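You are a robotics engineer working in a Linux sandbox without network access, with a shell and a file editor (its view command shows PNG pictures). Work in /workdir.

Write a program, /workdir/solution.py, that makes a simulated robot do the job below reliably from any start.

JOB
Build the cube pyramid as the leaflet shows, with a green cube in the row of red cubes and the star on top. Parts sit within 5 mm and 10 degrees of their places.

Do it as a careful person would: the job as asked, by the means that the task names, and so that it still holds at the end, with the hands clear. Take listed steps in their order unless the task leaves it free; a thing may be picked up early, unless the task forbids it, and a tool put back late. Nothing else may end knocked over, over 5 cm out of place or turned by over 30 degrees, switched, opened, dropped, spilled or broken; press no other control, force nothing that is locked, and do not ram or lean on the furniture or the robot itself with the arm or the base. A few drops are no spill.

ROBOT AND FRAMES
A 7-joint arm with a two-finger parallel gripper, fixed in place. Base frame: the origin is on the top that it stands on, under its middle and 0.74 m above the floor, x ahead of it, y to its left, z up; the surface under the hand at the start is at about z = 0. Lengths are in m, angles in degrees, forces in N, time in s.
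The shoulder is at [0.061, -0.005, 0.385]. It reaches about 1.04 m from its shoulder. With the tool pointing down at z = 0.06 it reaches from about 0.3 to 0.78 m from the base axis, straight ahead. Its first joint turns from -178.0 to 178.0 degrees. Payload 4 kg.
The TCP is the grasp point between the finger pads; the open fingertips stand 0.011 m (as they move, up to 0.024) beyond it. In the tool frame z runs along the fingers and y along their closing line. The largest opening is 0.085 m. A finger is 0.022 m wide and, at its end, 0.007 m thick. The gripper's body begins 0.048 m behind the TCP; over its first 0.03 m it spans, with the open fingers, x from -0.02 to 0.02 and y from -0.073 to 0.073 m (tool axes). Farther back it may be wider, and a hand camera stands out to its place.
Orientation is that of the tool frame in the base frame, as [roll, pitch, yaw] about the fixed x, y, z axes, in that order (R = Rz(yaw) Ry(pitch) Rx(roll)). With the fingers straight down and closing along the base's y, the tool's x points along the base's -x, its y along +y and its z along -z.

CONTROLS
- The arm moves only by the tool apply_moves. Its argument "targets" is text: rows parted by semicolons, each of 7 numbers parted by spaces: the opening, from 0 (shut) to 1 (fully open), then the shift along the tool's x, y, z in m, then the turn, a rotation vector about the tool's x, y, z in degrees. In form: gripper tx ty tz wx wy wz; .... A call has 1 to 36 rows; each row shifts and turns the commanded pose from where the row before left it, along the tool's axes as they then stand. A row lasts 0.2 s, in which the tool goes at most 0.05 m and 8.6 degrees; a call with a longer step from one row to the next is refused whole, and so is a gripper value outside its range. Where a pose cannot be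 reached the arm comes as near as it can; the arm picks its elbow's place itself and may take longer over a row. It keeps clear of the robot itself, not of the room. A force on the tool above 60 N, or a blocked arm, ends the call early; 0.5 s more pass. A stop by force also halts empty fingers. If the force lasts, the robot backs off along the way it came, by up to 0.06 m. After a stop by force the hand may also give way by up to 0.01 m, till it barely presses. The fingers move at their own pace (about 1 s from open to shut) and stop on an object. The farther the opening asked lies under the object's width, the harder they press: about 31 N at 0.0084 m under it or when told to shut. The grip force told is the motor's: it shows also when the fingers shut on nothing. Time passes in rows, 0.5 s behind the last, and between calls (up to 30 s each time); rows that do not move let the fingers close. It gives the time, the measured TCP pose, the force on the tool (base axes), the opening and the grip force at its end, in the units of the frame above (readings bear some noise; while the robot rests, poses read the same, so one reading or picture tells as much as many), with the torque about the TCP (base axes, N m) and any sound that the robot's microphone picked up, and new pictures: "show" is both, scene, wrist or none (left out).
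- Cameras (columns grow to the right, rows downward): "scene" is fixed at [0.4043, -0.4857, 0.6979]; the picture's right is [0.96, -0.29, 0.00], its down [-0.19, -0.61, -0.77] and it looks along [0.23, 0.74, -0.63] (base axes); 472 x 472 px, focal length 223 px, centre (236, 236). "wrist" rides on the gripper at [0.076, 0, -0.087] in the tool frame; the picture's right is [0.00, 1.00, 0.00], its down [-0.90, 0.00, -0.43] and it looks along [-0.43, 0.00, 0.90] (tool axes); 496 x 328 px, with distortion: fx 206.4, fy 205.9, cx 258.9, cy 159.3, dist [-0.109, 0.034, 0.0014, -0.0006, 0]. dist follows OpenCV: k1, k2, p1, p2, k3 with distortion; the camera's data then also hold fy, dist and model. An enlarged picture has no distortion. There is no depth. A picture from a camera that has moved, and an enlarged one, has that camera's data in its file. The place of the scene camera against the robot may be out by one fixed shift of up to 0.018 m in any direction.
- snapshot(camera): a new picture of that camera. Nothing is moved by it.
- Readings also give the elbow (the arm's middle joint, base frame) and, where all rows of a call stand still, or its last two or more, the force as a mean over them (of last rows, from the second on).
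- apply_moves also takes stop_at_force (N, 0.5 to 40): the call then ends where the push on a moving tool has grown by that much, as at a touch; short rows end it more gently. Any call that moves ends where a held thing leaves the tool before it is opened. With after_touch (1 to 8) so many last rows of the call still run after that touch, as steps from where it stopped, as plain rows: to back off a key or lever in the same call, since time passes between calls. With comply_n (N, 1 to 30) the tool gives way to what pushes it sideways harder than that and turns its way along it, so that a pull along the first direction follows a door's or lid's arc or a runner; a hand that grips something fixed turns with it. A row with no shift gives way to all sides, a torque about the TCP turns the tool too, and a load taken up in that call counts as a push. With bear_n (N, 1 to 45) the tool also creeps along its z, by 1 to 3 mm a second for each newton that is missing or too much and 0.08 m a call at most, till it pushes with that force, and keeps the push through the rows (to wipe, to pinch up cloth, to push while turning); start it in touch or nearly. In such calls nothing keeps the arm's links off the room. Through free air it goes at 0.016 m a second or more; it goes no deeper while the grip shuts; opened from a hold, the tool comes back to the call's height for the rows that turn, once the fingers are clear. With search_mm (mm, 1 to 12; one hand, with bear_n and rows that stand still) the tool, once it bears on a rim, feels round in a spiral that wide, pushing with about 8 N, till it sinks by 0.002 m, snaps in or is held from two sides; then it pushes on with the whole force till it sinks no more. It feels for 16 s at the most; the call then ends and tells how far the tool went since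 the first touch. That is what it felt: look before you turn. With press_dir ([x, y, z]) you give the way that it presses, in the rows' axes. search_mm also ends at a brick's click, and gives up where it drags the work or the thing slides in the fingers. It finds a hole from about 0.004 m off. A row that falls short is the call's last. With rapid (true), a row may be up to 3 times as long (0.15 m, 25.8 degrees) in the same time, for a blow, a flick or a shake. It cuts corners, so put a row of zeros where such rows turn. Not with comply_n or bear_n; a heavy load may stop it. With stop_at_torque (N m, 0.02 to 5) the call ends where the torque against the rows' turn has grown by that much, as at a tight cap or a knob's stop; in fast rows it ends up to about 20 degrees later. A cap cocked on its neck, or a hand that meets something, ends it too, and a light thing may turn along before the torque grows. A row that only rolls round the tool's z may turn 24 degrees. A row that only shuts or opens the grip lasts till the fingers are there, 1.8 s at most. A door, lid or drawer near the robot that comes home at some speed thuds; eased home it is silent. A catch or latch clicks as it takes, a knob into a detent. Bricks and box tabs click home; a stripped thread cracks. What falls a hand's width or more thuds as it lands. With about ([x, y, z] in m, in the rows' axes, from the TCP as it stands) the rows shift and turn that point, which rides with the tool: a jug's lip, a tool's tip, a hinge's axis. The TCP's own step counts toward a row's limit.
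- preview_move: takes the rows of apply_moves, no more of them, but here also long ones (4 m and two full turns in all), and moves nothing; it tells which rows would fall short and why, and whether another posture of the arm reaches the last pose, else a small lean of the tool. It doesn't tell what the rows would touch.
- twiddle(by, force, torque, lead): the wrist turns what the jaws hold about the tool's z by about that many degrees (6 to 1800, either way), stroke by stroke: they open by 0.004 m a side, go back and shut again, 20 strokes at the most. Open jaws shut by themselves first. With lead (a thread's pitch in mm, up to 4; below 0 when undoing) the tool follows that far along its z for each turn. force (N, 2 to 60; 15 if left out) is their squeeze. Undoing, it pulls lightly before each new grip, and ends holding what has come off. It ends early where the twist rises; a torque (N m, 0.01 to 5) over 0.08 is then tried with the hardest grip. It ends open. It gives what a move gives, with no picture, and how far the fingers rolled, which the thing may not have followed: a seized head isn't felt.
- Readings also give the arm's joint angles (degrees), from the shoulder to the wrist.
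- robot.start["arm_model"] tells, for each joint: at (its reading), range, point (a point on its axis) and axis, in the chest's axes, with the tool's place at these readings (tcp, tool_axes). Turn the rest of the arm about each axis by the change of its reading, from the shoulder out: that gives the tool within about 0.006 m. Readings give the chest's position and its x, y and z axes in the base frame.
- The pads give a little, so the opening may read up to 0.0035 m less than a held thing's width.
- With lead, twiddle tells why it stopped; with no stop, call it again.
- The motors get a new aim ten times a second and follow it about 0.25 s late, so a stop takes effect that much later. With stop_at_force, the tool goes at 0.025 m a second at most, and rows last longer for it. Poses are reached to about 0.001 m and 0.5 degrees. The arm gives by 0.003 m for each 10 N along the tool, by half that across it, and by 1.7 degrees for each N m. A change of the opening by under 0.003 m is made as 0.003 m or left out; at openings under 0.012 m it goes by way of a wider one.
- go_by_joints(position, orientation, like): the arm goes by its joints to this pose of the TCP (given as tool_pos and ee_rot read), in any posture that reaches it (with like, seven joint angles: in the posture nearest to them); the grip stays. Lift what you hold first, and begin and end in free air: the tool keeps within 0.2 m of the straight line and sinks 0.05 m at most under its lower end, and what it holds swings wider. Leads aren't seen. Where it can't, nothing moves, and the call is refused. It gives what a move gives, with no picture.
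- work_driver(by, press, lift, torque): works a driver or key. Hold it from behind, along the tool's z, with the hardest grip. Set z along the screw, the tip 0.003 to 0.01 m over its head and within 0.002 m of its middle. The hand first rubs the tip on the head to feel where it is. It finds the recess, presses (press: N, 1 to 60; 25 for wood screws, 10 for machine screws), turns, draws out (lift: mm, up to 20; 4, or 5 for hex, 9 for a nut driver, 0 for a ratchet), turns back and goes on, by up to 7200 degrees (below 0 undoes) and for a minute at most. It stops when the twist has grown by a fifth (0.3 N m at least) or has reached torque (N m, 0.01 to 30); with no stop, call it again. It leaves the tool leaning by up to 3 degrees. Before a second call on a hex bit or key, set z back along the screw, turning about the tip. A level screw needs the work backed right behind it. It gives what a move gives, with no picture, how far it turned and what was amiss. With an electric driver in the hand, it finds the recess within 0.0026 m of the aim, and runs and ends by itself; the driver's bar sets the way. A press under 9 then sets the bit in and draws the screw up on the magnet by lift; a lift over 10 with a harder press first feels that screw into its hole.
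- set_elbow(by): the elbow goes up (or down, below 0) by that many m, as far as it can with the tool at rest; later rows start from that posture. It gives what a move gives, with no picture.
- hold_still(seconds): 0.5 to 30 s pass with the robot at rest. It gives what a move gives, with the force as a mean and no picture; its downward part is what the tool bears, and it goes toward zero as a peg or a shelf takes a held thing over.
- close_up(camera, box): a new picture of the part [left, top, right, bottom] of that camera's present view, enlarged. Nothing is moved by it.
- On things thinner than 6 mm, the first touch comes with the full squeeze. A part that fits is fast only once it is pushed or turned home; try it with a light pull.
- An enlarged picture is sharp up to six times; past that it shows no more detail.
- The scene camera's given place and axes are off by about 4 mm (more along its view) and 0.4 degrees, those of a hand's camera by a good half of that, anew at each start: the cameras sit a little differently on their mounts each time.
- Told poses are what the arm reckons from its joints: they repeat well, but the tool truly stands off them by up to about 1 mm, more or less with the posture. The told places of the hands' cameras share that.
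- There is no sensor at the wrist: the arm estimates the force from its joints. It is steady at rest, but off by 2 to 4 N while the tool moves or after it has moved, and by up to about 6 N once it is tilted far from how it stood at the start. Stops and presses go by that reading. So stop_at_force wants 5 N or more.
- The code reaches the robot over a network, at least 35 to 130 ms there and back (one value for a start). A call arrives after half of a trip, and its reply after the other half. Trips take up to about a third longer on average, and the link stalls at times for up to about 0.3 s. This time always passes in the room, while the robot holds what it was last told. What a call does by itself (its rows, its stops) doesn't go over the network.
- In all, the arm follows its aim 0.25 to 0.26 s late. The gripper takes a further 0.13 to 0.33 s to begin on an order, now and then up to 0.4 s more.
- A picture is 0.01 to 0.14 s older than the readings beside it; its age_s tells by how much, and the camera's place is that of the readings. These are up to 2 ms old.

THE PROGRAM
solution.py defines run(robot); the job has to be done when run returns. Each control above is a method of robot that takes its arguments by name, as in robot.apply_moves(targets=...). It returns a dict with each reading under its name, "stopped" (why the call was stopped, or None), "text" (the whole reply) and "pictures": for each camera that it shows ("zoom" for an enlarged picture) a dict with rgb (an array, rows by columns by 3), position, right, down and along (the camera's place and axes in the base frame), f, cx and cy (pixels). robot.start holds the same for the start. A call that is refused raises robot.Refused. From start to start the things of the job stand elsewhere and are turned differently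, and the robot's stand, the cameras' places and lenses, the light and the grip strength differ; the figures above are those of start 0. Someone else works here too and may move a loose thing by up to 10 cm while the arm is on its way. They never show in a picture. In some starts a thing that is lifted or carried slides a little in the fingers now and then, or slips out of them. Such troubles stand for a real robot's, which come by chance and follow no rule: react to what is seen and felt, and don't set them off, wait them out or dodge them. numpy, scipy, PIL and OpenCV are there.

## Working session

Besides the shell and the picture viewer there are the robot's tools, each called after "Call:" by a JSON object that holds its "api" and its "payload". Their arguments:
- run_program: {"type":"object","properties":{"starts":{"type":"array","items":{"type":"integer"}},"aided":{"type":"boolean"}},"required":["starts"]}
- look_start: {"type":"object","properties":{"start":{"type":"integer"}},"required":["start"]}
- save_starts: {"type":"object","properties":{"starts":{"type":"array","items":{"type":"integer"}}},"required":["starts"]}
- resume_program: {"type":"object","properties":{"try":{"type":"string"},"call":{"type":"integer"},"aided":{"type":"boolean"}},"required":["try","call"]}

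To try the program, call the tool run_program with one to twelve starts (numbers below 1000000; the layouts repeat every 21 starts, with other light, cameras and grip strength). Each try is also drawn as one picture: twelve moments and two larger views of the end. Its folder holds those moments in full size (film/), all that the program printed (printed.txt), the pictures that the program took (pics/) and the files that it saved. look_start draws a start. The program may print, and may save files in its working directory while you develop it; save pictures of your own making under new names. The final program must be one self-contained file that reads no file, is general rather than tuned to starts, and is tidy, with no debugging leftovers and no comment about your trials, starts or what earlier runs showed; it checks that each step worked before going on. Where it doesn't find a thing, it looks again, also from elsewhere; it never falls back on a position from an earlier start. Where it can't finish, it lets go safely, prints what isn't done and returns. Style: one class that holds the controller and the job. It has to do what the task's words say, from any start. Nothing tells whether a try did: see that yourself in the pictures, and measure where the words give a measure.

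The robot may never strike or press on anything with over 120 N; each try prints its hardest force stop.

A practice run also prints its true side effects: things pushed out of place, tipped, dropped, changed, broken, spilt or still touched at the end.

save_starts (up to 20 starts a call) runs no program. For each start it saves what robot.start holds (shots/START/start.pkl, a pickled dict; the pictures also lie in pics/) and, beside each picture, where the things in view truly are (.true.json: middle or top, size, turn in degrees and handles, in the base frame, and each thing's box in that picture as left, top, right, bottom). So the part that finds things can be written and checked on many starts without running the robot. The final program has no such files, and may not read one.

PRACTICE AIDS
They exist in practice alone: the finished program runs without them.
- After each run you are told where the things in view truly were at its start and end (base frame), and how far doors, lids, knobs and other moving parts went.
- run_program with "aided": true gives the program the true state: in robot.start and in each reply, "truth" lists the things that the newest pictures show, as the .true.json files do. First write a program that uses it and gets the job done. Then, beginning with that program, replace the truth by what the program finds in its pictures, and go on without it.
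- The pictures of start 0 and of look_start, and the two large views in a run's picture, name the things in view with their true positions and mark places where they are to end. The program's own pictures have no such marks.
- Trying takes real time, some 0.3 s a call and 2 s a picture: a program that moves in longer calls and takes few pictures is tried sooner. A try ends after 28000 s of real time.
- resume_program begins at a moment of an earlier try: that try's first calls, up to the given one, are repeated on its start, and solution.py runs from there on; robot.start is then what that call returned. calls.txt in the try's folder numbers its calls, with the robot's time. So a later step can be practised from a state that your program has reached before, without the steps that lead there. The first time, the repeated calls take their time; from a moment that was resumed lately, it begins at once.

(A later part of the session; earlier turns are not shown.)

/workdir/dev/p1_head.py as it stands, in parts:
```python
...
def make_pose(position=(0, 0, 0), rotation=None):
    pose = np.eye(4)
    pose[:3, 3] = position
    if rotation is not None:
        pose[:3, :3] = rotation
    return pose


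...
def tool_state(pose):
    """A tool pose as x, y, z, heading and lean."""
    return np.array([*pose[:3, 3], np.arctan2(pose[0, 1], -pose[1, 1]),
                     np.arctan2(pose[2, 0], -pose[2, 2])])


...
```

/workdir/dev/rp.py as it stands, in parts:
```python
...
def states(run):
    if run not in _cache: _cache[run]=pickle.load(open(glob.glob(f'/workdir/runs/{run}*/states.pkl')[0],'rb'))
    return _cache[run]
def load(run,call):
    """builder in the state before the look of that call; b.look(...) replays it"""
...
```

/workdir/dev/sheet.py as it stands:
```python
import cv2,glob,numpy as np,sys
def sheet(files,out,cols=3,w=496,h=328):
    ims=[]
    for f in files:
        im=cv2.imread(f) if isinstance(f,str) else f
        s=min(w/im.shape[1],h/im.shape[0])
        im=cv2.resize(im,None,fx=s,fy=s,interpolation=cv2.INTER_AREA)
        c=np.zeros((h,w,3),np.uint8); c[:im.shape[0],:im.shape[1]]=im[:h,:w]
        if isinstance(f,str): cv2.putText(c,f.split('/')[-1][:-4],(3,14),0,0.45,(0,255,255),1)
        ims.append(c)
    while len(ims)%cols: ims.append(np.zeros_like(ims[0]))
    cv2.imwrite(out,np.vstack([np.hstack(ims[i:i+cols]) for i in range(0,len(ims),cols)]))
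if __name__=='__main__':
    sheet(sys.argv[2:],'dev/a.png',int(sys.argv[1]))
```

```bash
cd /workdir/runs/010_start0; ls; wc -l log.txt; grep -v " move " log.txt | cut -c1-170 | sed -n 1,200p
```

```text
calls.txt
film
film.png
log.txt
pics
printed.txt
solution.py
states.pkl
1103 log.txt
[4 4s] set_elbow [24.9, 16.6, -6.0, 101.7, 1.8, 61.5, 148.1]
[14 17s] set_elbow [45.2, 17.7, 35.2, 86.1, -2.0, 81.3, -101.8]
[18 22s] set_elbow [38.1, 41.3, 10.0, 100.3, 10.8, 48.2, -129.0]
[22 27s] set_elbow [3.8, 36.5, -14.7, 106.2, 12.0, 44.6, -11.4]
[25 31s] mount [0.2, 0.3, -0.2] [-0.09  0.04 -0.06] stand [459.9, 100.5, 0.0] yaw -0.4 tilt 0.0 leaflet [474.9, 324.7, 0.0] yaw 1.5 tilt 0.0
[25 31s]   NEW 14
[25 31s]   NEW green@[763.8, -30.6, 18.0] yaw 55.3 tilt 0.0
[25 31s]   NEW green@[800.7, 39.9, 18.0] yaw 40.4 tilt 0.0
[25 31s] SEARCH missing 0
[25 31s] PICK blue@[155.2, 162.3, 18.0] yaw 63.8 tilt 0.0 for None
[26 36s] set_elbow [-14.6, 42.9, -17.0, 99.4, -4.4, 47.9, 123.2]
[33 50s] SET DOWN
[36 54s]   grip [2.4, -1.1, 15.1] change [0.9, -1.1, -2.5] [-0.2  0.2 -0.1] share 0.93 42
[36 54s]   MOVED green@[768.4, -29.7, 18.0] yaw 37.3 tilt 0.0 4.7
[37 54s]   grip [2.5, -1.4, 15.0] change [0.1, -0.3, -0.0] [-0.2  0.1  0.2] share 0.89 47
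[42 63s]   RELEASED seen [225.9, -49.5, 18.0] 4.4 tilt 0.0 span 0.19 filled 0
[42 63s] PICK red@[467.8, 189.5, 18.0] yaw 8.5 tilt 0.0 for red cube 1 of row 1
[49 75s] PLACE red cube 1 of row 1
[52 77s]   grip [-0.2, 0.2, 13.2] change [-0.2, 0.2, -1.8] [-0.1  2.3  0.1] share 0.89 40
[54 78s]   grip [0.1, -0.3, 13.2] change [0.3, -0.5, -0.0] [-0.1 -0.  -0.1] share 0.98 44
[54 78s]   seat shift [-0.0, -1.6, 0.8] 0.0
[57 82s]   grip [0.3, -0.5, 12.8] change [0.2, -0.2, -0.4] [-0.   0.5 -0.2] share 0.98 44
[57 82s]   seat shift [0.0, -2.4, 0.5] 0.0
[71 95s]   MOVED green@[425.6, -79.3, 18.0] yaw 14.4 tilt 0.0 4.8
[71 95s]   RELEASED seen [-74.4, -1.7, 54.0] 0.6 tilt 0.0 span 0.19 filled 1
[71 95s] PICK red@[388.9, 171.2, 18.0] yaw 1.7 tilt 0.0 for red cube 2 of row 1
[78 107s] SET DOWN
[81 112s]   grip [-2.2, -0.2, 12.6] change [-2.2, -0.2, -2.4] [-0.3  2.5  0. ] share 0.87 39
[81 112s]   MOVED red@[592.4, -88.0, 23.7] yaw 15.1 tilt 6.3 5.7
[82 112s]   grip [-1.9, -0.1, 12.2] change [0.3, 0.0, -0.4] [-0.2 -0.2 -0.1] share 1.0 45
[84 117s] STOPPED stopped in row 16: the force on the tool changed by as much as was asked; the commanded pose now lies on the row's line, as far along as the tool got [1
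[87 120s]   MOVED red@[592.3, -88.8, 18.0] yaw 15.3 tilt 0.0 5.7
[87 120s]   RELEASED seen [49.5, -148.6, 18.0] -6.0 tilt 0.0 span 0.19 filled 0
[87 120s] PICK red@[385.6, 96.9, 54.0] yaw -0.1 tilt 0.0 for red cube 1 of row 1
[90 123s] PICK red@[577.5, 16.9, 18.0] yaw 15.8 tilt 0.0 for red cube 2 of row 1
[97 134s] PLACE red cube 2 of row 1
[100 136s]   grip [-0.5, -0.0, 13.7] change [-0.5, -0.0, -1.3] [-0.1  2.3  0.1] share 0.96 43
[102 138s]   grip [-0.7, 0.3, 13.8] change [-0.2, 0.3, 0.1] [ 0.2 -0.1 -0. ] share 0.89 40
[102 138s]   seat shift [-0.0, -1.3, 0.9] 0.0
[105 141s]   grip [-0.1, -0.3, 13.2] change [0.7, -0.6, -0.6] [ 0.   0.6 -0.2] share 1.0 45
[105 141s]   seat shift [-0.0, -1.9, 0.6] 0.0
[113 149s]   RELEASED seen [-37.4, -1.2, 54.0] 0.2 tilt 0.0 span 0.19 filled 2
[113 149s] PICK red@[508.6, -50.7, 18.0] yaw -6.8 tilt 0.0 for red cube 5 of row 1
[120 160s] PLACE red cube 5 of row 1
[123 162s]   grip [0.1, 0.0, 12.7] change [0.1, 0.0, -2.3] [-0.1  2.4 -0.2] share 0.98 44
[125 163s]   grip [0.0, -0.1, 12.6] change [-0.1, -0.2, -0.1] [ 0.2 -0.2  0.2] share 0.89 40
[125 163s]   seat shift [0.0, 0.0, 0.0] 0.0
[128 167s]   grip [2.1, -0.0, 10.7] change [2.0, 0.1, -1.8] [ 0.1  1.7 -0.1] share 0.94 44
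[128 167s]   seat shift [1.1, -0.4, 0.4] -0.0
[140 178s]   RELEASED seen [74.3, -0.2, 54.0] 1.0 tilt 0.0 span 0.18 filled 3
[140 178s] PICK red@[431.8, 266.2, 18.0] yaw 61.3 tilt 0.0 for red cube 4 of row 1
[147 189s] PLACE red cube 4 of row 1
[150 192s]   grip [-0.8, 0.3, 11.4] change [-0.8, 0.3, -3.6] [ 0.  -0.8  0.1] share 0.98 44
[152 193s]   grip [-1.6, -0.2, 12.4] change [-0.8, -0.4, 1.0] [0.1 3.  0. ] share 0.96 43
[152 193s]   seat shift [-0.0, -1.1, 0.0] -0.0
[155 197s]   grip [-1.6, -0.2, 11.5] change [-0.0, 0.0, -0.9] [-0. -4. -0.] share 0.94 17
[155 197s]   seat shift [0.6, -1.6, 0.2] -0.0
[166 207s]   RELEASED seen [38.1, -1.0, 54.0] 0.3 tilt 0.0 span 0.19 filled 4
[166 207s] PICK green@[414.2, 34.9, 18.0] yaw 55.2 tilt 0.0 for green cube 3 of row 1
[173 219s] PLACE green cube 3 of row 1
[176 221s]   grip [-0.3, -0.4, 13.3] change [0.1, -0.4, -3.2] [-0.  -0.7 -0.2] share 0.94 31
[176 221s] SET DOWN
[179 223s]   grip [-0.9, 0.0, 13.8] change [-0.7, 0.4, 0.4] [ 0.  -0.4  0.1] share 0.94 31
[180 223s]   grip [-0.7, 0.1, 13.5] change [0.3, 0.0, -0.3] [-0.1  0.4  0.1] share 0.94 31
[182 228s] STOPPED stopped in row 16: the force on the tool changed by as much as was asked; the commanded pose now lies on the row's line, as far along as the tool got [
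[185 231s]   RELEASED seen [50.0, -124.1, 18.0] -2.4 tilt 0.0 span 0.2 filled 4
[185 231s] PICK green@[579.2, 132.2, 18.0] yaw 40.5 tilt 0.0 for green cube 3 of row 1
[192 242s] SET DOWN
[195 246s]   grip [-0.7, -0.1, 13.6] change [-0.7, -0.1, -1.4] [-0.1  2.4  0. ] share 0.87 39
[195 246s]   MOVED blue@[686.3, 50.7, 18.0] yaw 95.0 tilt 0.0 4.2
[196 246s]   grip [-0.6, -0.1, 13.6] change [0.1, -0.1, -0.0] [-0.2  0.1 -0.1] share 0.96 43
[201 254s]   RELEASED seen [227.0, -174.9, 18.0] -6.9 tilt 0.0 span 0.19 filled 3
[201 254s] PICK red@[531.8, 97.7, 54.0] yaw -1.3 tilt 0.0 for red cube 5 of row 1
[204 256s] PICK green@[508.9, -24.4, 18.0] yaw -3.9 tilt 0.0 for green cube 3 of row 1
[211 266s] PLACE green cube 3 of row 1
[214 268s]   grip [-0.1, 0.0, 13.1] change [-0.1, 0.0, -1.9] [-0.1 -0.8 -0. ] share 0.91 43
[216 270s]   grip [-0.1, 0.2, 13.1] change [-0.0, 0.1, 0.0] [0.3 0.2 0.2] share 0.94 44
[216 270s]   seat shift [0.0, 0.0, 0.0] 0.0
[219 273s]   grip [0.9, -0.2, 12.0] change [1.0, -0.3, -1.1] [-0.1  0.2 -0. ] share 1.0 22
[219 273s]   seat shift [0.0, 0.0, 0.0] 0.0
[223 277s] TROUBLE in place the part jammed above its seat
[223 277s] PLACE green cube 3 of row 1
[225 278s]   grip [-0.1, -0.5, 13.0] change [-1.1, -0.3, 1.0] [ 0.2 -0.2  0.1] share 0.94 44
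[225 278s]   seat shift [0.0, 0.0, 0.0] 0.0
[229 282s]   grip [1.0, -0.1, 11.6] change [1.1, 0.4, -1.4] [0.1 0.2 0.1] share 1.0 22
[229 282s]   seat shift [0.0, 0.0, 0.0] 0.0
[237 290s] TROUBLE in place the part jammed above its seat
[237 290s] PLACE green cube 3 of row 1
[239 291s]   grip [-0.4, -0.4, 13.1] change [-1.4, -0.2, 1.4] [ 0.1 -0.4  0.1] share 0.96 44
[239 291s]   seat shift [0.0, 0.0, 0.0] 0.0
[242 294s]   grip [0.7, -0.1, 12.1] change [1.1, 0.3, -0.9] [0.  0.4 0.1] share 1.0 22
[242 294s]   seat shift [0.0, 0.0, 0.0] 0.0
[248 300s] TROUBLE in place the part jammed above its seat
[248 300s] SET DOWN
[251 303s]   grip [-0.9, -0.3, 13.4] change [-1.6, -0.2, 1.2] [-0.1  2.8 -0. ] share 0.89 40
[251 303s]   MOVED red@[497.9, 100.4, 54.0] yaw -1.4 tilt 0.0 4.4
[252 303s]   grip [-0.6, -0.3, 13.4] change [0.3, -0.0, 0.0] [-0.2 -0.1 -0.2] share 0.96 43
[257 311s]   RELEASED seen [50.3, -125.2, 18.0] -3.0 tilt 0.0 span 0.19 filled 4
[257 311s] PICK green@[509.4, -25.0, 18.0] yaw -3.3 tilt 0.0 for green cube 3 of row 1
[264 321s] PLACE green cube 3 of row 1
[267 323s]   grip [-0.2, 0.1, 12.1] change [-0.2, 0.1, -2.9] [-0.1 -1.  -0. ] share 0.91 43
[269 324s]   grip [0.3, -0.7, 12.2] change [0.4, -0.8, 0.1] [ 0.3  0.3 -0.1] share 0.94 44
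[269 324s]   seat shift [0.0, 0.0, 0.0] 0.0
[272 328s]   grip [1.0, -0.4, 11.2] change [0.7, 0.3, -1.1] [-0.1  0.1  0.3] share 1.0 20
[272 328s]   seat shift [0.0, 0.0, 0.0] 0.0
[278 334s] TROUBLE in place the part jammed above its seat
[278 334s] SET DOWN
[281 337s]   grip [-0.3, -0.1, 12.7] change [-1.3, 0.2, 1.5] [-0.1  2.8  0. ] share 0.87 39
[281 337s]   MOVED red@[498.2, 100.3, 54.0] yaw -1.1 tilt 0.0 4.2
[282 337s]   grip [-0.5, -0.1, 13.0] change [-0.2, 0.0, 0.3] [-0.1  0.  -0.2] share 0.98 44
[284 342s] STOPPED stopped in row 16: the force on the tool changed by as much as was asked; the commanded pose now lies on the row's line, as far along as the tool got [
[287 345s]   RELEASED seen [50.3, -124.5, 18.0] -3.2 tilt 0.0 span 0.19 filled 4
[287 345s] PICK green@[509.4, -24.3, 18.0] yaw -3.5 tilt 0.0 for green cube 3 of row 1
[294 355s] PLACE green cube 3 of row 1
[297 357s]   grip [1.2, 0.3, 13.1] change [1.2, 0.3, -1.9] [-0. -1.  0.] share 0.91 43
[299 359s]   grip [0.9, -0.4, 12.8] change [-0.3, -0.7, -0.3] [ 0.1  0.1 -0.1] share 0.96 45
[299 359s]   MOVED red@[500.2, 98.2, 57.8] yaw -0.0 tilt 5.6 4.3
[299 359s]   seat shift [0.0, 0.0, 0.0] 0.0
[303 363s]   grip [1.8, -0.1, 11.5] change [1.0, 0.3, -1.3] [ 0.   0.4 -0. ] share 1.0 21
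[303 363s]   seat shift [0.0, 0.0, 0.0] 0.0
[314 373s] TROUBLE in place the part jammed above its seat
[314 373s] SET DOWN
[317 376s]   grip [0.3, -0.2, 13.2] change [-1.5, -0.1, 1.7] [-0.2  2.6  0.1] share 0.96 43
[317 376s]   MOVED red@[498.2, 100.3, 54.0] yaw -1.7 tilt 0.0 4.8
[318 376s]   grip [0.6, -0.3, 13.0] change [0.3, -0.1, -0.2] [-0.2 -0.7  0.1] share 0.94 44
[323 384s]   RELEASED seen [50.5, -125.1, 18.0] -2.3 tilt 0.0 span 0.19 filled 4
[323 384s] PICK green@[509.6, -24.9, 18.0] yaw -2.7 tilt 0.0 for green cube 3 of row 1
[330 394s] PLACE green cube 3 of row 1
[333 396s]   grip [0.2, -0.1, 13.5] change [0.2, -0.1, -1.5] [-0.1 -0.9  0. ] share 0.91 43
[335 397s]   grip [1.0, -1.0, 12.7] change [0.8, -0.9, -0.8] [0.2 0.3 0.1] share 0.94 44
[335 397s]   MOVED red@[500.0, 98.2, 57.5] yaw 0.2 tilt 4.9 4.0
[335 397s]   seat shift [0.0, 0.0, 0.0] 0.0
[338 401s]   grip [1.2, -0.4, 12.2] change [0.2, 0.6, -0.5] [0.  0.2 0.2] share 1.0 22
[338 401s]   seat shift [0.0, 0.0, 0.0] 0.0
[344 407s] TROUBLE in place the part jammed above its seat
[344 407s] SET DOWN
[347 410s]   grip [-0.4, -0.2, 13.6] change [-1.6, 0.3, 1.4] [-0.1  2.7 -0. ] share 0.91 41
[347 410s]   MOVED red@[498.2, 100.1, 54.0] yaw -1.6 tilt 0.0 4.4
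[348 410s]   grip [-0.1, -0.2, 13.3] change [0.3, -0.0, -0.3] [-0.2 -0.  -0.2] share 0.98 44
[350 415s] STOPPED stopped in row 16: the force on the tool changed by as much as was asked; the commanded pose now lies on the row's line, as far along as the tool got [
[353 418s]   RELEASED seen [49.8, -124.4, 18.0] -3.0 tilt 0.0 span 0.19 filled 4
[353 418s] PICK green@[508.9, -24.2, 18.0] yaw -3.3 tilt 0.0 for green cube 3 of row 1
[360 428s] PLACE green cube 3 of row 1
[363 430s]   grip [0.5, 0.1, 13.4] change [0.5, 0.1, -1.6] [-0.1 -1.1  0.1] share 0.91 43
[365 431s]   grip [0.3, -0.3, 13.0] change [-0.3, -0.4, -0.4] [ 0.2  0.2 -0. ] share 0.96 45
[365 431s]   seat shift [0.0, 0.0, 0.0] 0.0
[366 434s] STOPPED stopped in row 9: the force on the tool changed by as much as was asked; the commanded pose now lies on the row's line, as far along as the tool got [-
[367 434s]   grip [1.4, -0.1, 12.0] change [1.1, 0.2, -1.0] [-0.1  0.5  0.3] share 1.0 24
[367 434s]   seat shift [0.0, 0.0, 0.0] 0.0
[385 450s]   RELEASED seen [0.7, 0.3, 55.3] 0.0 tilt 1.2 span 0.25 filled 5
[385 450s] PICK green@[424.7, -78.6, 18.0] yaw 16.4 tilt 0.0 for green cube 1 of row 2
[392 462s] PLACE green cube 1 of row 2
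[395 464s]   grip [-0.1, 0.2, 13.3] change [-0.1, 0.2, -1.7] [-0.  -0.8  0. ] share 0.94 44
[397 465s]   grip [0.2, -0.3, 12.9] change [0.3, -0.4, -0.4] [-0.1  0.4  0.1] share 0.94 44
[397 465s]   seat shift [0.0, 0.0, 0.0] 0.0
[404 473s]   MOVED green@[459.5, 100.7, 59.5] yaw 0.4 tilt 3.1 4.3
[404 473s]   RELEASED seen [-55.5, 0.2, 90.0] 0.6 tilt 0.0 span 0.19 filled 5
[404 473s] PICK green@[459.5, 100.7, 59.5] yaw 0.4 tilt 3.1 for green cube 3 of row 1
[405 475s] set_elbow [30.5, 27.9, 19.5, 122.1, -17.4, 32.2, 1.4]
[412 484s] PLACE green cube 3 of row 1
[415 486s]   grip [0.3, 0.2, 11.4] change [0.3, 0.2, -3.6] [ 0.1  0.3 -0.1] share 0.94 44
[417 487s]   grip [0.2, 0.0, 11.0] change [-0.1, -0.1, -0.4] [ 0.4 -0.1  0.2] share 0.91 43
[417 487s]   seat shift [0.0, 0.0, 0.0] 0.0
[420 491s]   grip [1.1, 0.2, 10.4] change [0.8, 0.1, -0.6] [0.1 0.3 0. ] share 1.0 22
[420 491s]   seat shift [0.0, 0.0, 0.0] 0.0
[424 495s] TROUBLE in place the part jammed above its seat
[424 495s] SET DOWN
[427 498s]   grip [-0.8, -0.2, 11.7] change [-1.9, -0.4, 1.3] [-0.2  2.7  0.1] share 0.91 41
[428 498s]   grip [-0.7, -0.2, 11.8] change [0.1, 0.0, 0.0] [-0.2  0.2 -0.1] share 0.91 41
[430 503s] STOPPED stopped in row 16: the force on the tool changed by as much as was asked; the commanded pose now lies on the row's line, as far along as the tool got [
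[433 506s]   RELEASED seen [0.9, -125.2, 18.0] -2.9 tilt 0.0 span 0.19 filled 5
[433 506s] PICK green@[460.0, -24.6, 18.0] yaw -3.2 tilt 0.0 for green cube 3 of row 1
[440 515s] PLACE green cube 3 of row 1
[443 517s]   grip [-0.6, -0.3, 12.8] change [-0.6, -0.3, -2.2] [-0.1 -1.  -0.1] share 0.85 40
[445 518s]   grip [-0.1, -0.5, 11.9] change [0.5, -0.1, -0.8] [0.4 0.  0.2] share 0.91 43
[445 518s]   seat shift [0.0, 0.0, 0.0] 0.0
[447 521s]   grip [0.5, 0.0, 11.2] change [0.6, 0.5, -0.8] [0.  0.5 0.2] share 1.0 21
[447 521s]   seat shift [0.0, 0.0, 0.0] 0.0
[451 525s] TROUBLE in place the part jammed above its seat
[451 525s] SET DOWN
[454 528s]   grip [-1.0, -0.5, 12.9] change [-1.5, -0.5, 1.7] [-0.2  2.4  0. ] share 0.91 41
[454 528s]   MOVED red@[498.7, 100.5, 54.0] yaw -0.7 tilt 0.0 5.1
[455 528s]   grip [-0.7, -0.3, 12.8] change [0.3, 0.1, -0.1] [ 0.1  0.3 -0. ] share 0.96 43
[457 534s] STOPPED stopped in row 16: the force on the tool changed by as much as was asked; the commanded pose now lies on the row's line, as far along as the tool got [
[460 536s]   RELEASED seen [0.1, -125.1, 18.0] -2.7 tilt 0.0 span 0.19 filled 5
[460 536s] PICK green@[459.2, -24.6, 18.0] yaw -3.0 tilt 0.0 for green cube 3 of row 1
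[467 546s] PLACE green cube 3 of row 1
[470 547s]   grip [-0.7, -0.0, 12.8] change [-0.7, -0.0, -2.2] [ 0.1 -1.1 -0.1] share 0.89 40
[472 549s]   grip [-0.4, -0.4, 12.5] change [0.3, -0.4, -0.3] [-0.1  2.9  0. ] share 1.0 45
[472 549s]   seat shift [0.0, 0.0, 0.0] 0.0
[475 552s]   grip [-1.2, -0.5, 12.9] change [-0.8, -0.1, 0.4] [-0.  -3.5  0. ] share 1.0 20
[475 552s]   seat shift [0.0, 0.0, 0.0] 0.0
[480 558s]   RELEASED seen [-1.0, -0.8, 54.0] -0.1 tilt 0.0 span 0.19 filled 6
[480 558s] PICK yellow@[562.1, 250.3, 18.0] yaw 75.1 tilt 0.0 for yellow cube 2 of row 2
[483 560s]   MOVED red@[532.0, 97.2, 54.0] yaw -1.5 tilt 0.0 4.4
[487 568s] SET DOWN
[490 572s]   grip [-0.5, -0.1, 12.5] change [-0.5, -0.1, -2.5] [-0.1  2.2  0. ] share 0.91 41
[491 572s]   grip [-0.3, -0.0, 12.3] change [0.2, 0.0, -0.2] [-0.2 -0.3 -0. ] share 0.96 43
[493 578s] STOPPED stopped in row 16: the force on the tool changed by as much as was asked; the commanded pose now lies on the row's line, as far along as the tool got [
[496 580s]   MOVED red@[535.6, 99.3, 55.8] yaw -0.3 tilt 0.4 4.5
```

```bash
cd /workdir/runs/010_start0; head -30 calls.txt | cut -c1-200; ls pics | head; cat pics/$(ls pics | grep json | sed -n 8p); cat /workdir/dev/vw.py; cat /workdir/dev/probe.py; nproc
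```

```text
1 0.1 s snapshot
2 0.2 s snapshot
3 1.5 s apply_moves
4 3.8 s set_elbow
5 3.9 s preview_move
6 6.5 s apply_moves
7 6.7 s snapshot
8 6.9 s preview_move
9 10.7 s apply_moves
10 10.8 s snapshot
11 11.0 s preview_move
12 14.8 s apply_moves
13 14.9 s snapshot
14 17.3 s set_elbow
15 17.4 s preview_move
16 19.9 s apply_moves
17 20.0 s close_up
18 21.7 s set_elbow
19 21.8 s preview_move
20 25.6 s apply_moves
21 25.8 s close_up
22 27.3 s set_elbow
23 27.4 s preview_move
24 31.2 s apply_moves
25 31.4 s close_up
26 35.6 s set_elbow
27 35.8 s preview_move
28 41.4 s apply_moves
29 41.5 s snapshot
30 42.7 s apply_moves
000_scene.json
000_scene.png
000_wrist.json
000_wrist.png
001_scene.json
001_scene.png
002_wrist.json
002_wrist.png
008_wrist.json
008_wrist.png
{"position": [0.4603, 0.1117, 0.2658], "right": [-0.9998, 0.0184, -0.0006], "down": [0.0182, 0.9894, 0.1441], "along": [0.0032, 0.144, -0.9896], "f": 308.1, "cx": 247.2, "cy": 228.0, "age_s": 0.038}import sys,json,glob,cv2,numpy as np
sys.path.insert(0,'/workdir/dev')
def pic(f):
    j=json.load(open(f[:-4]+'.json')); j['rgb']=cv2.imread(f)[...,::-1].copy(); return j

def run(robot):
    import re
    st={'aim':make_pose(robot.start['tool_pos'],Rotation.from_euler('xyz',robot.start['ee_rot'],degrees=True).as_matrix())}
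    def gj(T,like):
        r=robot.go_by_joints(position=T[:3,3].tolist(),orientation=Rotation.from_matrix(T[:3,:3]).as_euler('xyz',degrees=True).tolist(),like=like); st['aim']=T; return r
    def rowsof(Ts):
        a=st['aim']; out=[]
        for T in Ts:
            d=np.linalg.inv(a)@T; out.append([1,*d[:3,3],*Rotation.from_matrix(d[:3,:3]).as_rotvec(degrees=True)]); a=T
        return txt(out)
    gj(tool_pose((.45,-.05,.36),0),[0,20,0,100,0,60,0])
    pol=lambda r,b,z: tool_pose((.06+r*np.cos(b),r*np.sin(b),z),b)
    first=True
    for r in (.25,.3,.35,.45,.6):
        line=[]
        for z in (.035,.11,.2,.3,.36,.42):
            B=[30]+list(range(48,118,2))
            q=robot.preview_move(targets=rowsof([pol(r,np.radians(b),z) for b in B]))
            if first and 'would fall short' in q: print(q['text'][:700]); print({k:str(v)[:200] for k,v in q.items() if k!='text'}); first=False
            m=re.search(r'rows? (\d+)',str(q.get('would fall short','')))
            line.append(B[int(m.group(1))-1] if m else None)
        print(r,line)
    v=make_view(robot.start['pictures']['scene'])
    robot.close_up(camera='scene',box=[0,0,236,236])
    r=gj(tool_pose((.3,-.45,.5),np.radians(120),1.9),[-50,20,0,100,0,60,0]); print(r['joint angles'])
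    r=robot.snapshot(camera='wrist'); print(list(r))
    r=gj(tool_pose((.45,-.05,.36),2.),[0,20,40,100,0,60,100]); print(r['joint angles'],r['elbow'])
    r=robot.set_elbow(by=0.3); print(r['joint angles'],r['elbow'],r['tool_pos'],r['text'])
2
```

```bash
cd /workdir/runs/010_start0; grep -v " move " log.txt | grep -v "grip \[" | cut -c1-130 | sed -n '125,330p' | grep -v "seat shift" | head -120; tail -22 log.txt | cut -c1-150
```

```text
[460 536s]   RELEASED seen [0.1, -125.1, 18.0] -2.7 tilt 0.0 span 0.19 filled 5
[460 536s] PICK green@[459.2, -24.6, 18.0] yaw -3.0 tilt 0.0 for green cube 3 of row 1
[467 546s] PLACE green cube 3 of row 1
[480 558s]   RELEASED seen [-1.0, -0.8, 54.0] -0.1 tilt 0.0 span 0.19 filled 6
[480 558s] PICK yellow@[562.1, 250.3, 18.0] yaw 75.1 tilt 0.0 for yellow cube 2 of row 2
[483 560s]   MOVED red@[532.0, 97.2, 54.0] yaw -1.5 tilt 0.0 4.4
[487 568s] SET DOWN
[493 578s] STOPPED stopped in row 16: the force on the tool changed by as much as was asked; the commanded pose now lies on the ro
[496 580s]   MOVED red@[535.6, 99.3, 55.8] yaw -0.3 tilt 0.4 4.5
[496 580s]   RELEASED seen [24.6, -124.5, 18.0] -2.8 tilt 0.0 span 0.19 filled 6
[496 580s] PICK yellow@[483.8, -24.1, 18.0] yaw -3.1 tilt 0.0 for yellow cube 2 of row 2
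[503 590s] PLACE yellow cube 2 of row 2
[508 594s]   MOVED green@[460.6, 99.3, 58.9] yaw -0.1 tilt 1.2 4.8
[515 602s]   RELEASED seen [-18.8, 0.2, 90.0] 1.3 tilt 0.0 span 0.19 filled 5
[515 602s] PICK yellow@[441.1, 100.8, 90.0] yaw 1.0 tilt 0.0 for None
[522 612s] SET DOWN
[525 615s]   MOVED green@[459.2, 100.8, 54.0] yaw 1.1 tilt 0.0 5.3
[531 624s]   RELEASED seen [-24.5, -124.7, 18.0] -2.9 tilt 0.0 span 0.19 filled 6
[531 624s] PICK yellow@[434.6, -24.1, 18.0] yaw -3.3 tilt 0.0 for yellow cube 2 of row 2
[538 634s] PLACE yellow cube 2 of row 2
[543 637s]   MOVED green@[460.8, 99.4, 58.6] yaw -0.5 tilt 0.5 4.9
[551 646s]   RELEASED seen [-18.3, 0.4, 90.0] 1.0 tilt 0.0 span 0.19 filled 5
[551 646s] PICK yellow@[441.6, 101.1, 90.0] yaw 0.7 tilt 0.0 for None
[558 656s] SET DOWN
[561 658s]   MOVED green@[459.1, 100.7, 54.0] yaw 1.0 tilt 0.0 5.1
[564 664s] STOPPED stopped in row 16: the force on the tool changed by as much as was asked; the commanded pose now lies on the ro
[567 667s]   RELEASED seen [-24.6, -124.7, 18.0] -3.2 tilt 0.0 span 0.19 filled 6
[567 667s] PICK yellow@[434.5, -24.0, 18.0] yaw -3.5 tilt 0.0 for yellow cube 2 of row 2
[574 676s] PLACE yellow cube 2 of row 2
[579 679s]   MOVED green@[460.8, 99.8, 58.5] yaw -0.2 tilt 0.9 4.8
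[588 689s]   RELEASED seen [-18.4, -0.8, 90.0] 0.9 tilt 0.0 span 0.19 filled 5
[588 689s] PICK yellow@[441.5, 99.8, 90.0] yaw 0.5 tilt 0.0 for None
[595 699s] SET DOWN
[598 702s]   MOVED green@[459.2, 100.9, 54.0] yaw 0.9 tilt 0.0 4.9
[601 707s] STOPPED stopped in row 16: the force on the tool changed by as much as was asked; the commanded pose now lies on the ro
[604 710s]   RELEASED seen [-24.3, -124.1, 18.0] -2.8 tilt 0.0 span 0.19 filled 6
[604 710s] PICK yellow@[434.8, -23.4, 18.0] yaw -3.1 tilt 0.0 for yellow cube 2 of row 2
[611 720s] PLACE yellow cube 2 of row 2
[616 723s]   MOVED green@[460.9, 100.1, 59.5] yaw -0.8 tilt 1.2 5.7
[624 732s]   RELEASED seen [-19.7, -0.0, 90.0] 1.5 tilt 0.0 span 0.19 filled 5
[624 732s] PICK yellow@[440.2, 100.6, 90.0] yaw 1.2 tilt 0.0 for None
[631 742s] SET DOWN
[634 744s]   MOVED green@[459.1, 100.8, 54.0] yaw 1.0 tilt 0.0 5.8
[640 753s]   RELEASED seen [-23.3, -124.0, 18.0] -2.9 tilt 0.0 span 0.19 filled 5
[640 753s] PICK green@[401.3, 104.4, 90.0] yaw -0.2 tilt 0.0 for green cube 1 of row 2
[643 755s] PICK yellow@[435.8, -23.3, 18.0] yaw -3.3 tilt 0.0 for yellow cube 2 of row 2
[650 765s] PLACE yellow cube 2 of row 2
[655 768s]   MOVED green@[461.2, 100.2, 58.4] yaw -0.5 tilt 1.0 4.7
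[662 776s]   RELEASED seen [-18.7, -0.1, 90.0] 0.7 tilt 0.0 span 0.19 filled 5
[662 776s] PICK yellow@[441.2, 100.6, 90.0] yaw 0.4 tilt 0.0 for None
[669 786s] SET DOWN
[672 788s]   MOVED green@[459.5, 100.9, 54.0] yaw 0.9 tilt 0.0 4.7
[675 794s] STOPPED stopped in row 16: the force on the tool changed by as much as was asked; the commanded pose now lies on the ro
[678 796s]   RELEASED seen [-24.2, -124.1, 18.0] -3.3 tilt 0.0 span 0.19 filled 6
[678 796s] PICK yellow@[434.9, -23.5, 18.0] yaw -3.6 tilt 0.0 for yellow cube 2 of row 2
[685 806s] PLACE yellow cube 2 of row 2
[690 809s]   MOVED green@[460.8, 99.9, 58.8] yaw -0.3 tilt 0.4 5.0
[697 818s]   RELEASED seen [-19.0, -0.3, 90.0] 0.6 tilt 0.0 span 0.19 filled 5
[697 818s] PICK yellow@[440.9, 100.4, 90.0] yaw 0.3 tilt 0.0 for None
[704 827s] SET DOWN
[707 829s]   MOVED green@[459.2, 100.9, 54.0] yaw 0.8 tilt 0.0 5.2
[710 835s] STOPPED stopped in row 16: the force on the tool changed by as much as was asked; the commanded pose now lies on the ro
[713 837s]   RELEASED seen [-23.5, -124.0, 18.0] -3.1 tilt 0.0 span 0.19 filled 5
[713 837s] PICK green@[401.5, 104.2, 90.0] yaw -0.1 tilt 0.0 for green cube 1 of row 2
[716 840s] PICK yellow@[435.6, -23.3, 18.0] yaw -3.4 tilt 0.0 for yellow cube 2 of row 2
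[723 850s] PLACE yellow cube 2 of row 2
[728 853s]   MOVED green@[460.3, 99.8, 59.0] yaw -0.5 tilt 1.4 5.0
[735 862s]   RELEASED seen [-18.6, 0.6, 90.0] 1.2 tilt 0.0 span 0.19 filled 5
[735 862s] PICK yellow@[441.3, 101.2, 90.0] yaw 0.9 tilt 0.0 for None
[742 872s] SET DOWN
[745 874s]   MOVED green@[459.6, 100.8, 54.0] yaw 0.9 tilt 0.0 5.1
[748 879s] STOPPED stopped in row 16: the force on the tool changed by as much as was asked; the commanded pose now lies on the ro
[751 882s]   RELEASED seen [-24.0, -123.9, 18.0] -2.6 tilt 0.0 span 0.19 filled 5
[751 882s] PICK green@[401.9, 104.2, 90.0] yaw 0.2 tilt 0.0 for green cube 1 of row 2
[754 884s] PICK yellow@[435.1, -23.2, 18.0] yaw -3.0 tilt 0.0 for yellow cube 2 of row 2
[761 894s] PLACE yellow cube 2 of row 2
[766 897s]   MOVED green@[460.9, 99.9, 58.7] yaw -0.5 tilt 0.8 4.9
[774 907s]   RELEASED seen [-18.8, 0.3, 90.0] 0.8 tilt 0.0 span 0.19 filled 5
[774 907s] PICK yellow@[441.1, 100.9, 90.0] yaw 0.5 tilt 0.0 for None
[781 916s] SET DOWN
[784 919s]   MOVED green@[459.7, 101.0, 54.0] yaw 0.9 tilt 0.0 5.0
[787 924s] STOPPED stopped in row 16: the force on the tool changed by as much as was asked; the commanded pose now lies on the ro
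[790 927s]   RELEASED seen [-23.2, -122.7, 18.0] -2.9 tilt 0.0 span 0.19 filled 6
[790 927s] PICK yellow@[436.0, -22.1, 18.0] yaw -3.2 tilt 0.0 for yellow cube 2 of row 2
[797 937s] PLACE yellow cube 2 of row 2
[808 948s]   RELEASED seen [-18.5, 0.0, 90.0] 0.9 tilt 0.0 span 0.19 filled 5
[808 948s] PICK yellow@[441.4, 100.7, 90.0] yaw 0.5 tilt 0.0 for None
[815 958s] SET DOWN
[818 960s]   MOVED green@[459.6, 101.3, 54.0] yaw 1.1 tilt 0.0 4.7
[824 968s]   RELEASED seen [-23.9, -121.9, 18.0] -3.0 tilt 0.0 span 0.19 filled 6
[824 968s] PICK yellow@[435.3, -21.2, 18.0] yaw -3.4 tilt 0.0 for yellow cube 2 of row 2
[831 979s] PLACE yellow cube 2 of row 2
[843 990s]   RELEASED seen [-19.1, 0.8, 90.0] 1.4 tilt 0.0 span 0.19 filled 5
[843 990s] PICK yellow@[440.8, 101.5, 90.0] yaw 1.1 tilt 0.0 for None
[850 1001s] SET DOWN
[853 1003s]   MOVED green@[459.8, 100.9, 54.0] yaw 1.2 tilt 0.0 5.4
[856 1009s] STOPPED stopped in row 16: the force on the tool changed by as much as was asked; the commanded pose now lies on the r
[859 1012s]   RELEASED seen [-24.8, -122.4, 18.0] -3.4 tilt 0.0 span 0.19 filled 6
[859 1012s] PICK yellow@[434.4, -21.7, 18.0] yaw -3.7 tilt 0.0 for yellow cube 2 of row 2
[866 1022s] PLACE yellow cube 2 of row 2
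[871 1025s]   MOVED green@[461.4, 99.7, 58.9] yaw -0.3 tilt 1.2 5.1
[878 1033s]   RELEASED seen [-19.0, 0.4, 90.0] 1.4 tilt 0.0 span 0.19 filled 5
[878 1033s] PICK yellow@[440.9, 101.0, 90.0] yaw 1.1 tilt 0.0 for None
[885 1044s] SET DOWN
[888 1046s]   MOVED green@[459.9, 100.8, 54.0] yaw 1.2 tilt 0.0 5.2
[891 1052s] STOPPED stopped in row 16: the force on the tool changed by as much as was asked; the commanded pose now lies on the r
[894 1054s]   RELEASED seen [-26.1, -124.9, 18.0] -3.0 tilt 0.0 span 0.19 filled 5
[894 1054s] PICK green@[401.5, 104.9, 90.0] yaw 0.1 tilt 0.0 for green cube 1 of row 2
[897 1057s] PICK yellow@[433.1, -24.2, 18.0] yaw -3.4 tilt 0.0 for yellow cube 2 of row 2
[904 1067s] PLACE yellow cube 2 of row 2
[909 1070s]   MOVED green@[461.6, 99.8, 58.5] yaw -0.5 tilt 0.7 4.8
[917 1080s]   RELEASED seen [-19.2, 0.8, 90.0] 1.7 tilt 0.0 span 0.19 filled 5
[917 1080s] PICK yellow@[440.7, 101.4, 90.0] yaw 1.4 tilt 0.0 for None
[924 1090s] SET DOWN
[927 1092s]   MOVED green@[460.0, 101.0, 54.0] yaw 1.1 tilt 0.0 4.9
[930 1098s] STOPPED stopped in row 16: the force on the tool changed by as much as was asked; the commanded pose now lies on the r
[933 1100s]   RELEASED seen [-25.4, -125.0, 18.0] -3.0 tilt 0.0 span 0.19 filled 5
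[933 1100s] PICK green@[401.6, 105.0, 90.0] yaw -0.1 tilt 0.0 for green cube 1 of row 2
[936 1103s] PICK yellow@[433.7, -24.3, 18.0] yaw -3.3 tilt 0.0 for yellow cube 2 of row 2
[943 1113s] PLACE yellow cube 2 of row 2
[1034 1224s] PLACE red cube 1 of row 1
[1036 1226s]  move 9  [382.0, 41.3, 120.3] [-0.3, -0.4] err [-2.5, 0.3, 0.3] j [14, 35, 9, 130, -19, 18, 12] w 36.0 f [0.0, 4.0, -0.5]
[1037 1226s]   grip [0.9, 0.2, 12.7] change [0.9, 0.2, -2.3] [-0.3  2.4 -0. ] share 0.91 43
[1037 1226s]   NEW red@[385.2, 99.8, 54.0] yaw -0.9 tilt 0.0
[1037 1226s] TROUBLE in place the place of the red cube 1 of row 1 is not free
[1037 1226s] END real 796 cpu 45
[1037 1226s] STAND 0.4598877453416778 0.10052387854082999 -0.006131341903456176
[1037 1226s]  final green@[244.6, 237.2, 17.5] yaw 3.9 tilt 6.5
[1037 1226s]  final green@[281.3, 165.7, 18.0] yaw 38.8 tilt 0.0
[1037 1226s]  final green@[667.9, 161.4, 20.8] yaw 86.4 tilt 2.7
[1037 1226s]  final yellow*@[779.7, 138.0, 31.5] yaw 20.3 tilt 0.0
[1037 1226s]  final green@[768.3, -29.0, 18.0] yaw 36.5 tilt 0.0
[1037 1226s]  final green@[801.7, 40.8, 18.0] yaw 41.4 tilt 0.0
[1037 1226s]  final blue@[686.5, 50.7, 18.0] yaw 95.0 tilt 0.0
[1037 1226s]  final red@[422.3, 100.3, 55.8] yaw -0.3 tilt 1.4
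[1037 1226s]  final red@[535.5, 102.8, 54.0] yaw 0.4 tilt 0.0
[1037 1226s]  final red@[498.5, 100.6, 54.0] yaw 0.9 tilt 0.0
[1037 1226s]  final green@[686.2, -76.7, 21.5] yaw -7.3 tilt 1.0
[1037 1226s]  final green@[460.3, 101.4, 54.5] yaw 0.5 tilt 1.3
[1037 1226s]  final yellow@[431.6, -24.5, 18.0] yaw -4.4 tilt 0.0
[1037 1226s]  final green@[481.2, -99.3, 18.0] yaw -12.3 tilt 0.0
[1037 1226s]  final red@[385.2, 99.8, 54.0] yaw -0.9 tilt 0.0
```

View /workdir/runs/010_start0/film.png

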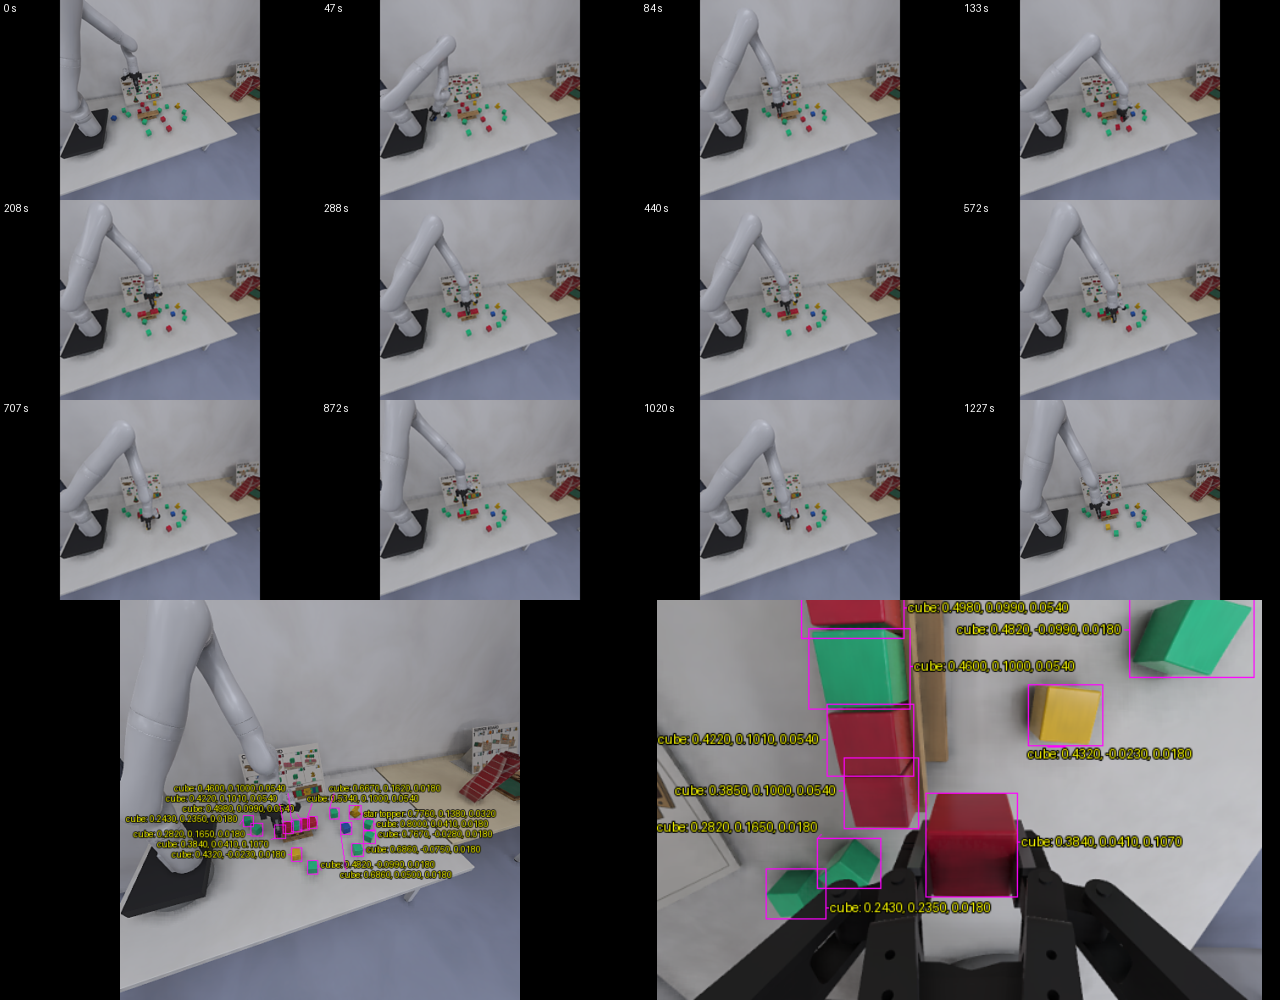

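```bash
cd /workdir/dev; cat ../runs/009_start0/printed.txt | cut -c1-400 | tail -8; cat > c1.py <<'E'
from rp import *
np.set_printoptions(suppress=True,linewidth=200)
run='010'
sts=states(run)
fs=sorted((f for f in glob.glob(f'/workdir/runs/{run}*/pics/*.png') if 'scene' not in f),key=lambda f:int(f.split('/')[-1].split('_')[0]))[-len(sts):]
T=[];C=[];K=[]
for st,f in zip(sts,fs):
    j=json.load(open(f[:-4]+'.json'))
    if 'zoom' in f: continue
    T.append(st['tool']); C.append(make_pose(j['position'],Rotation.from_matrix(np.array([j['right'],j['down'],j['along']]).T).as_matrix())); K.append(st['call'])
def res(x):
    M=make_pose(x[:3]*1e-3,Rotation.from_rotvec(x[3:6]*1e-3).as_matrix())
    M=np.linalg.inv(T[0])@C[0]@M
    out=[]
    for t,c in zip(T,C):
        p=t@M
        out.append(np.r_[(c[:3,3]-p[:3,3])*1e3-x[6:9],Rotation.from_matrix(c[:3,:3]@p[:3,:3].T).as_rotvec()*1e3-x[9:12]])
    res.M=M
    return np.ravel(out)
s=least_squares(res,np.zeros(12)); r=res(s.x).reshape(-1,6)
print(s.x.round(2)); print(res.M.round(4)); print(r.std(0).round(2))
for k,q,t in list(zip(K,r,T))[:32]: print(k,q.round(2),tool_state(t).round(2))
E
python3 c1.py; grep -h zoom -r /dev/null; ls ../runs/010_start0/pics | grep zoom | head -3; cat ../runs/010_start0/pics/$(ls ../runs/010_start0/pics | grep zoom.json | sed -n 5p)
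```

```text
  File "solution.py", line 371, in gj
    r=robot.go_by_joints(position=T[:3,3].tolist(),orientation=Rotation.from_matrix(T[:3,:3]).as_euler('xyz',degrees=True).tolist(),like=like); st['aim']=T; return r
           ~~~~~~~~~~~~^^
Refused: it found no way there; nothing moved
[-0.05  0.64  0.64 -1.9   1.92 -2.17 -0.86 -0.09 -0.01 -0.99  1.17 -1.58]
[[ 0.0005 -0.9027 -0.4304  0.0757]
 [ 1.      0.0003  0.0006 -0.    ]
 [-0.0004 -0.4304  0.9027 -0.087 ]
 [ 0.      0.      0.      1.    ]]
[0.2  0.22 0.24 0.52 0.74 0.89]
2 [ 0.    0.14  0.31  0.21  0.75 -1.2 ] [ 0.4   0.2   0.27  3.14 -0.  ]
7 [-0.3   0.04  0.09  0.16 -0.59 -0.02] [0.46 0.1  0.42 2.08 0.15]
10 [ 0.06  0.33 -0.39 -0.68  0.3   0.85] [0.46 0.1  0.42 0.24 0.15]
13 [-0.09 -0.29  0.02  0.48 -0.97  1.53] [ 0.46  0.1   0.42 -1.59  0.15]
29 [-0.05  0.28  0.37  0.43 -1.14 -0.68] [ 0.18  0.15  0.11 -0.46 -0.52]
36 [ 0.    0.17  0.36  0.56 -0.19 -0.05] [ 0.68  0.08  0.11  1.65 -0.53]
42 [-0.02  0.11 -0.27 -1.22 -0.01  0.63] [ 0.68  0.08  0.11  1.64 -0.53]
45 [ 0.13  0.18  0.02 -0.2   1.02  0.24] [0.47 0.19 0.11 0.14 0.  ]
71 [-0.49  0.28 -0.29 -0.44  1.29  1.24] [ 0.39  0.09  0.14 -0.01 -0.05]
74 [ 0.14 -0.17 -0.02 -0.25  0.74 -0.93] [ 0.39  0.17  0.11  1.6  -0.  ]
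81 [-0.18  0.22  0.01 -0.42  0.41  0.39] [ 0.51 -0.05  0.11 -0.11  0.  ]
87 [ 0.23 -0.18 -0.64  0.82  1.45  0.22] [ 0.51 -0.05  0.11 -0.11 -0.04]
90 [ 0.01 -0.5   0.15  1.38 -0.14  0.13] [ 0.39  0.1   0.15 -0.01  0.  ]
93 [ 0.09 -0.03 -0.09 -0.07 -0.11  0.28] [0.58 0.02 0.11 0.27 0.  ]
113 [ 0.25  0.14 -0.63 -0.77  1.1   0.62] [ 0.43  0.1   0.15 -0.01 -0.05]
116 [-0.23  0.36 -0.12 -0.7   0.03  0.95] [ 0.51 -0.05  0.11 -0.12 -0.  ]
140 [ 0.28 -0.11  0.2  -0.13 -1.22  0.45] [ 0.54  0.1   0.14 -0.01 -0.07]
143 [ 0.04 -0.04  0.08 -0.16 -0.03 -0.46] [ 0.43  0.27  0.11  1.07 -0.  ]
166 [ 0.13  0.05 -0.06 -0.46 -1.02  0.53] [ 0.5   0.1   0.14 -0.01  0.03]
169 [-0.03  0.21 -0.19  0.52 -0.03  0.08] [0.41 0.03 0.11 0.96 0.18]
179 [-0.21  0.   -0.12 -0.2   0.56 -0.7 ] [ 0.5  -0.02  0.11 -0.06  0.27]
185 [ 0.19 -0.12 -0.06  0.4  -1.    0.29] [ 0.5  -0.02  0.11 -0.05  0.28]
188 [-0.09 -0.73  0.28  1.75 -0.03 -0.79] [ 0.58  0.13  0.11  0.7  -0.  ]
195 [-0.09  0.25  0.21 -0.99 -0.82  0.74] [ 0.68 -0.08  0.11 -0.12  0.  ]
201 [-0.13 -0.02 -0.26  0.13  0.4  -0.28] [ 0.69 -0.08  0.11 -0.12 -0.04]
204 [ 0.44 -0.18 -0.15 -0.16  0.58  0.28] [ 0.53  0.1   0.15 -0.02  0.  ]
207 [ 0.12  0.14  0.08 -0.61 -0.05 -0.39] [ 0.51 -0.02  0.11 -0.06 -0.  ]
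251 [ 0.18  0.15  0.26  0.18  0.19 -0.12] [ 0.51 -0.02  0.11 -0.05  0.01]
257 [-0.12 -0.1  -0.28  0.11  0.51 -0.94] [ 0.51 -0.03  0.11 -0.06 -0.04]
260 [-0.14 -0.23  0.18  0.17  0.94 -0.46] [ 0.51 -0.02  0.11 -0.06  0.  ]
281 [-0.07  0.04  0.06  0.58 -1.68  1.05] [ 0.51 -0.02  0.11 -0.05  0.01]
287 [ 0.15 -0.3  -0.22 -0.08  0.53 -0.13] [ 0.51 -0.02  0.11 -0.06 -0.04]
020_zoom.json
020_zoom.png
025_zoom.json
{"position": [0.4592, 0.1625, 0.2066], "right": [-0.0043, -1.0, 0.0065], "down": [-0.9016, 0.0068, 0.4327], "along": [-0.4327, -0.004, -0.9016], "f": 348.1, "cx": 245.4, "cy": 133.6, "age_s": 0.034}
```

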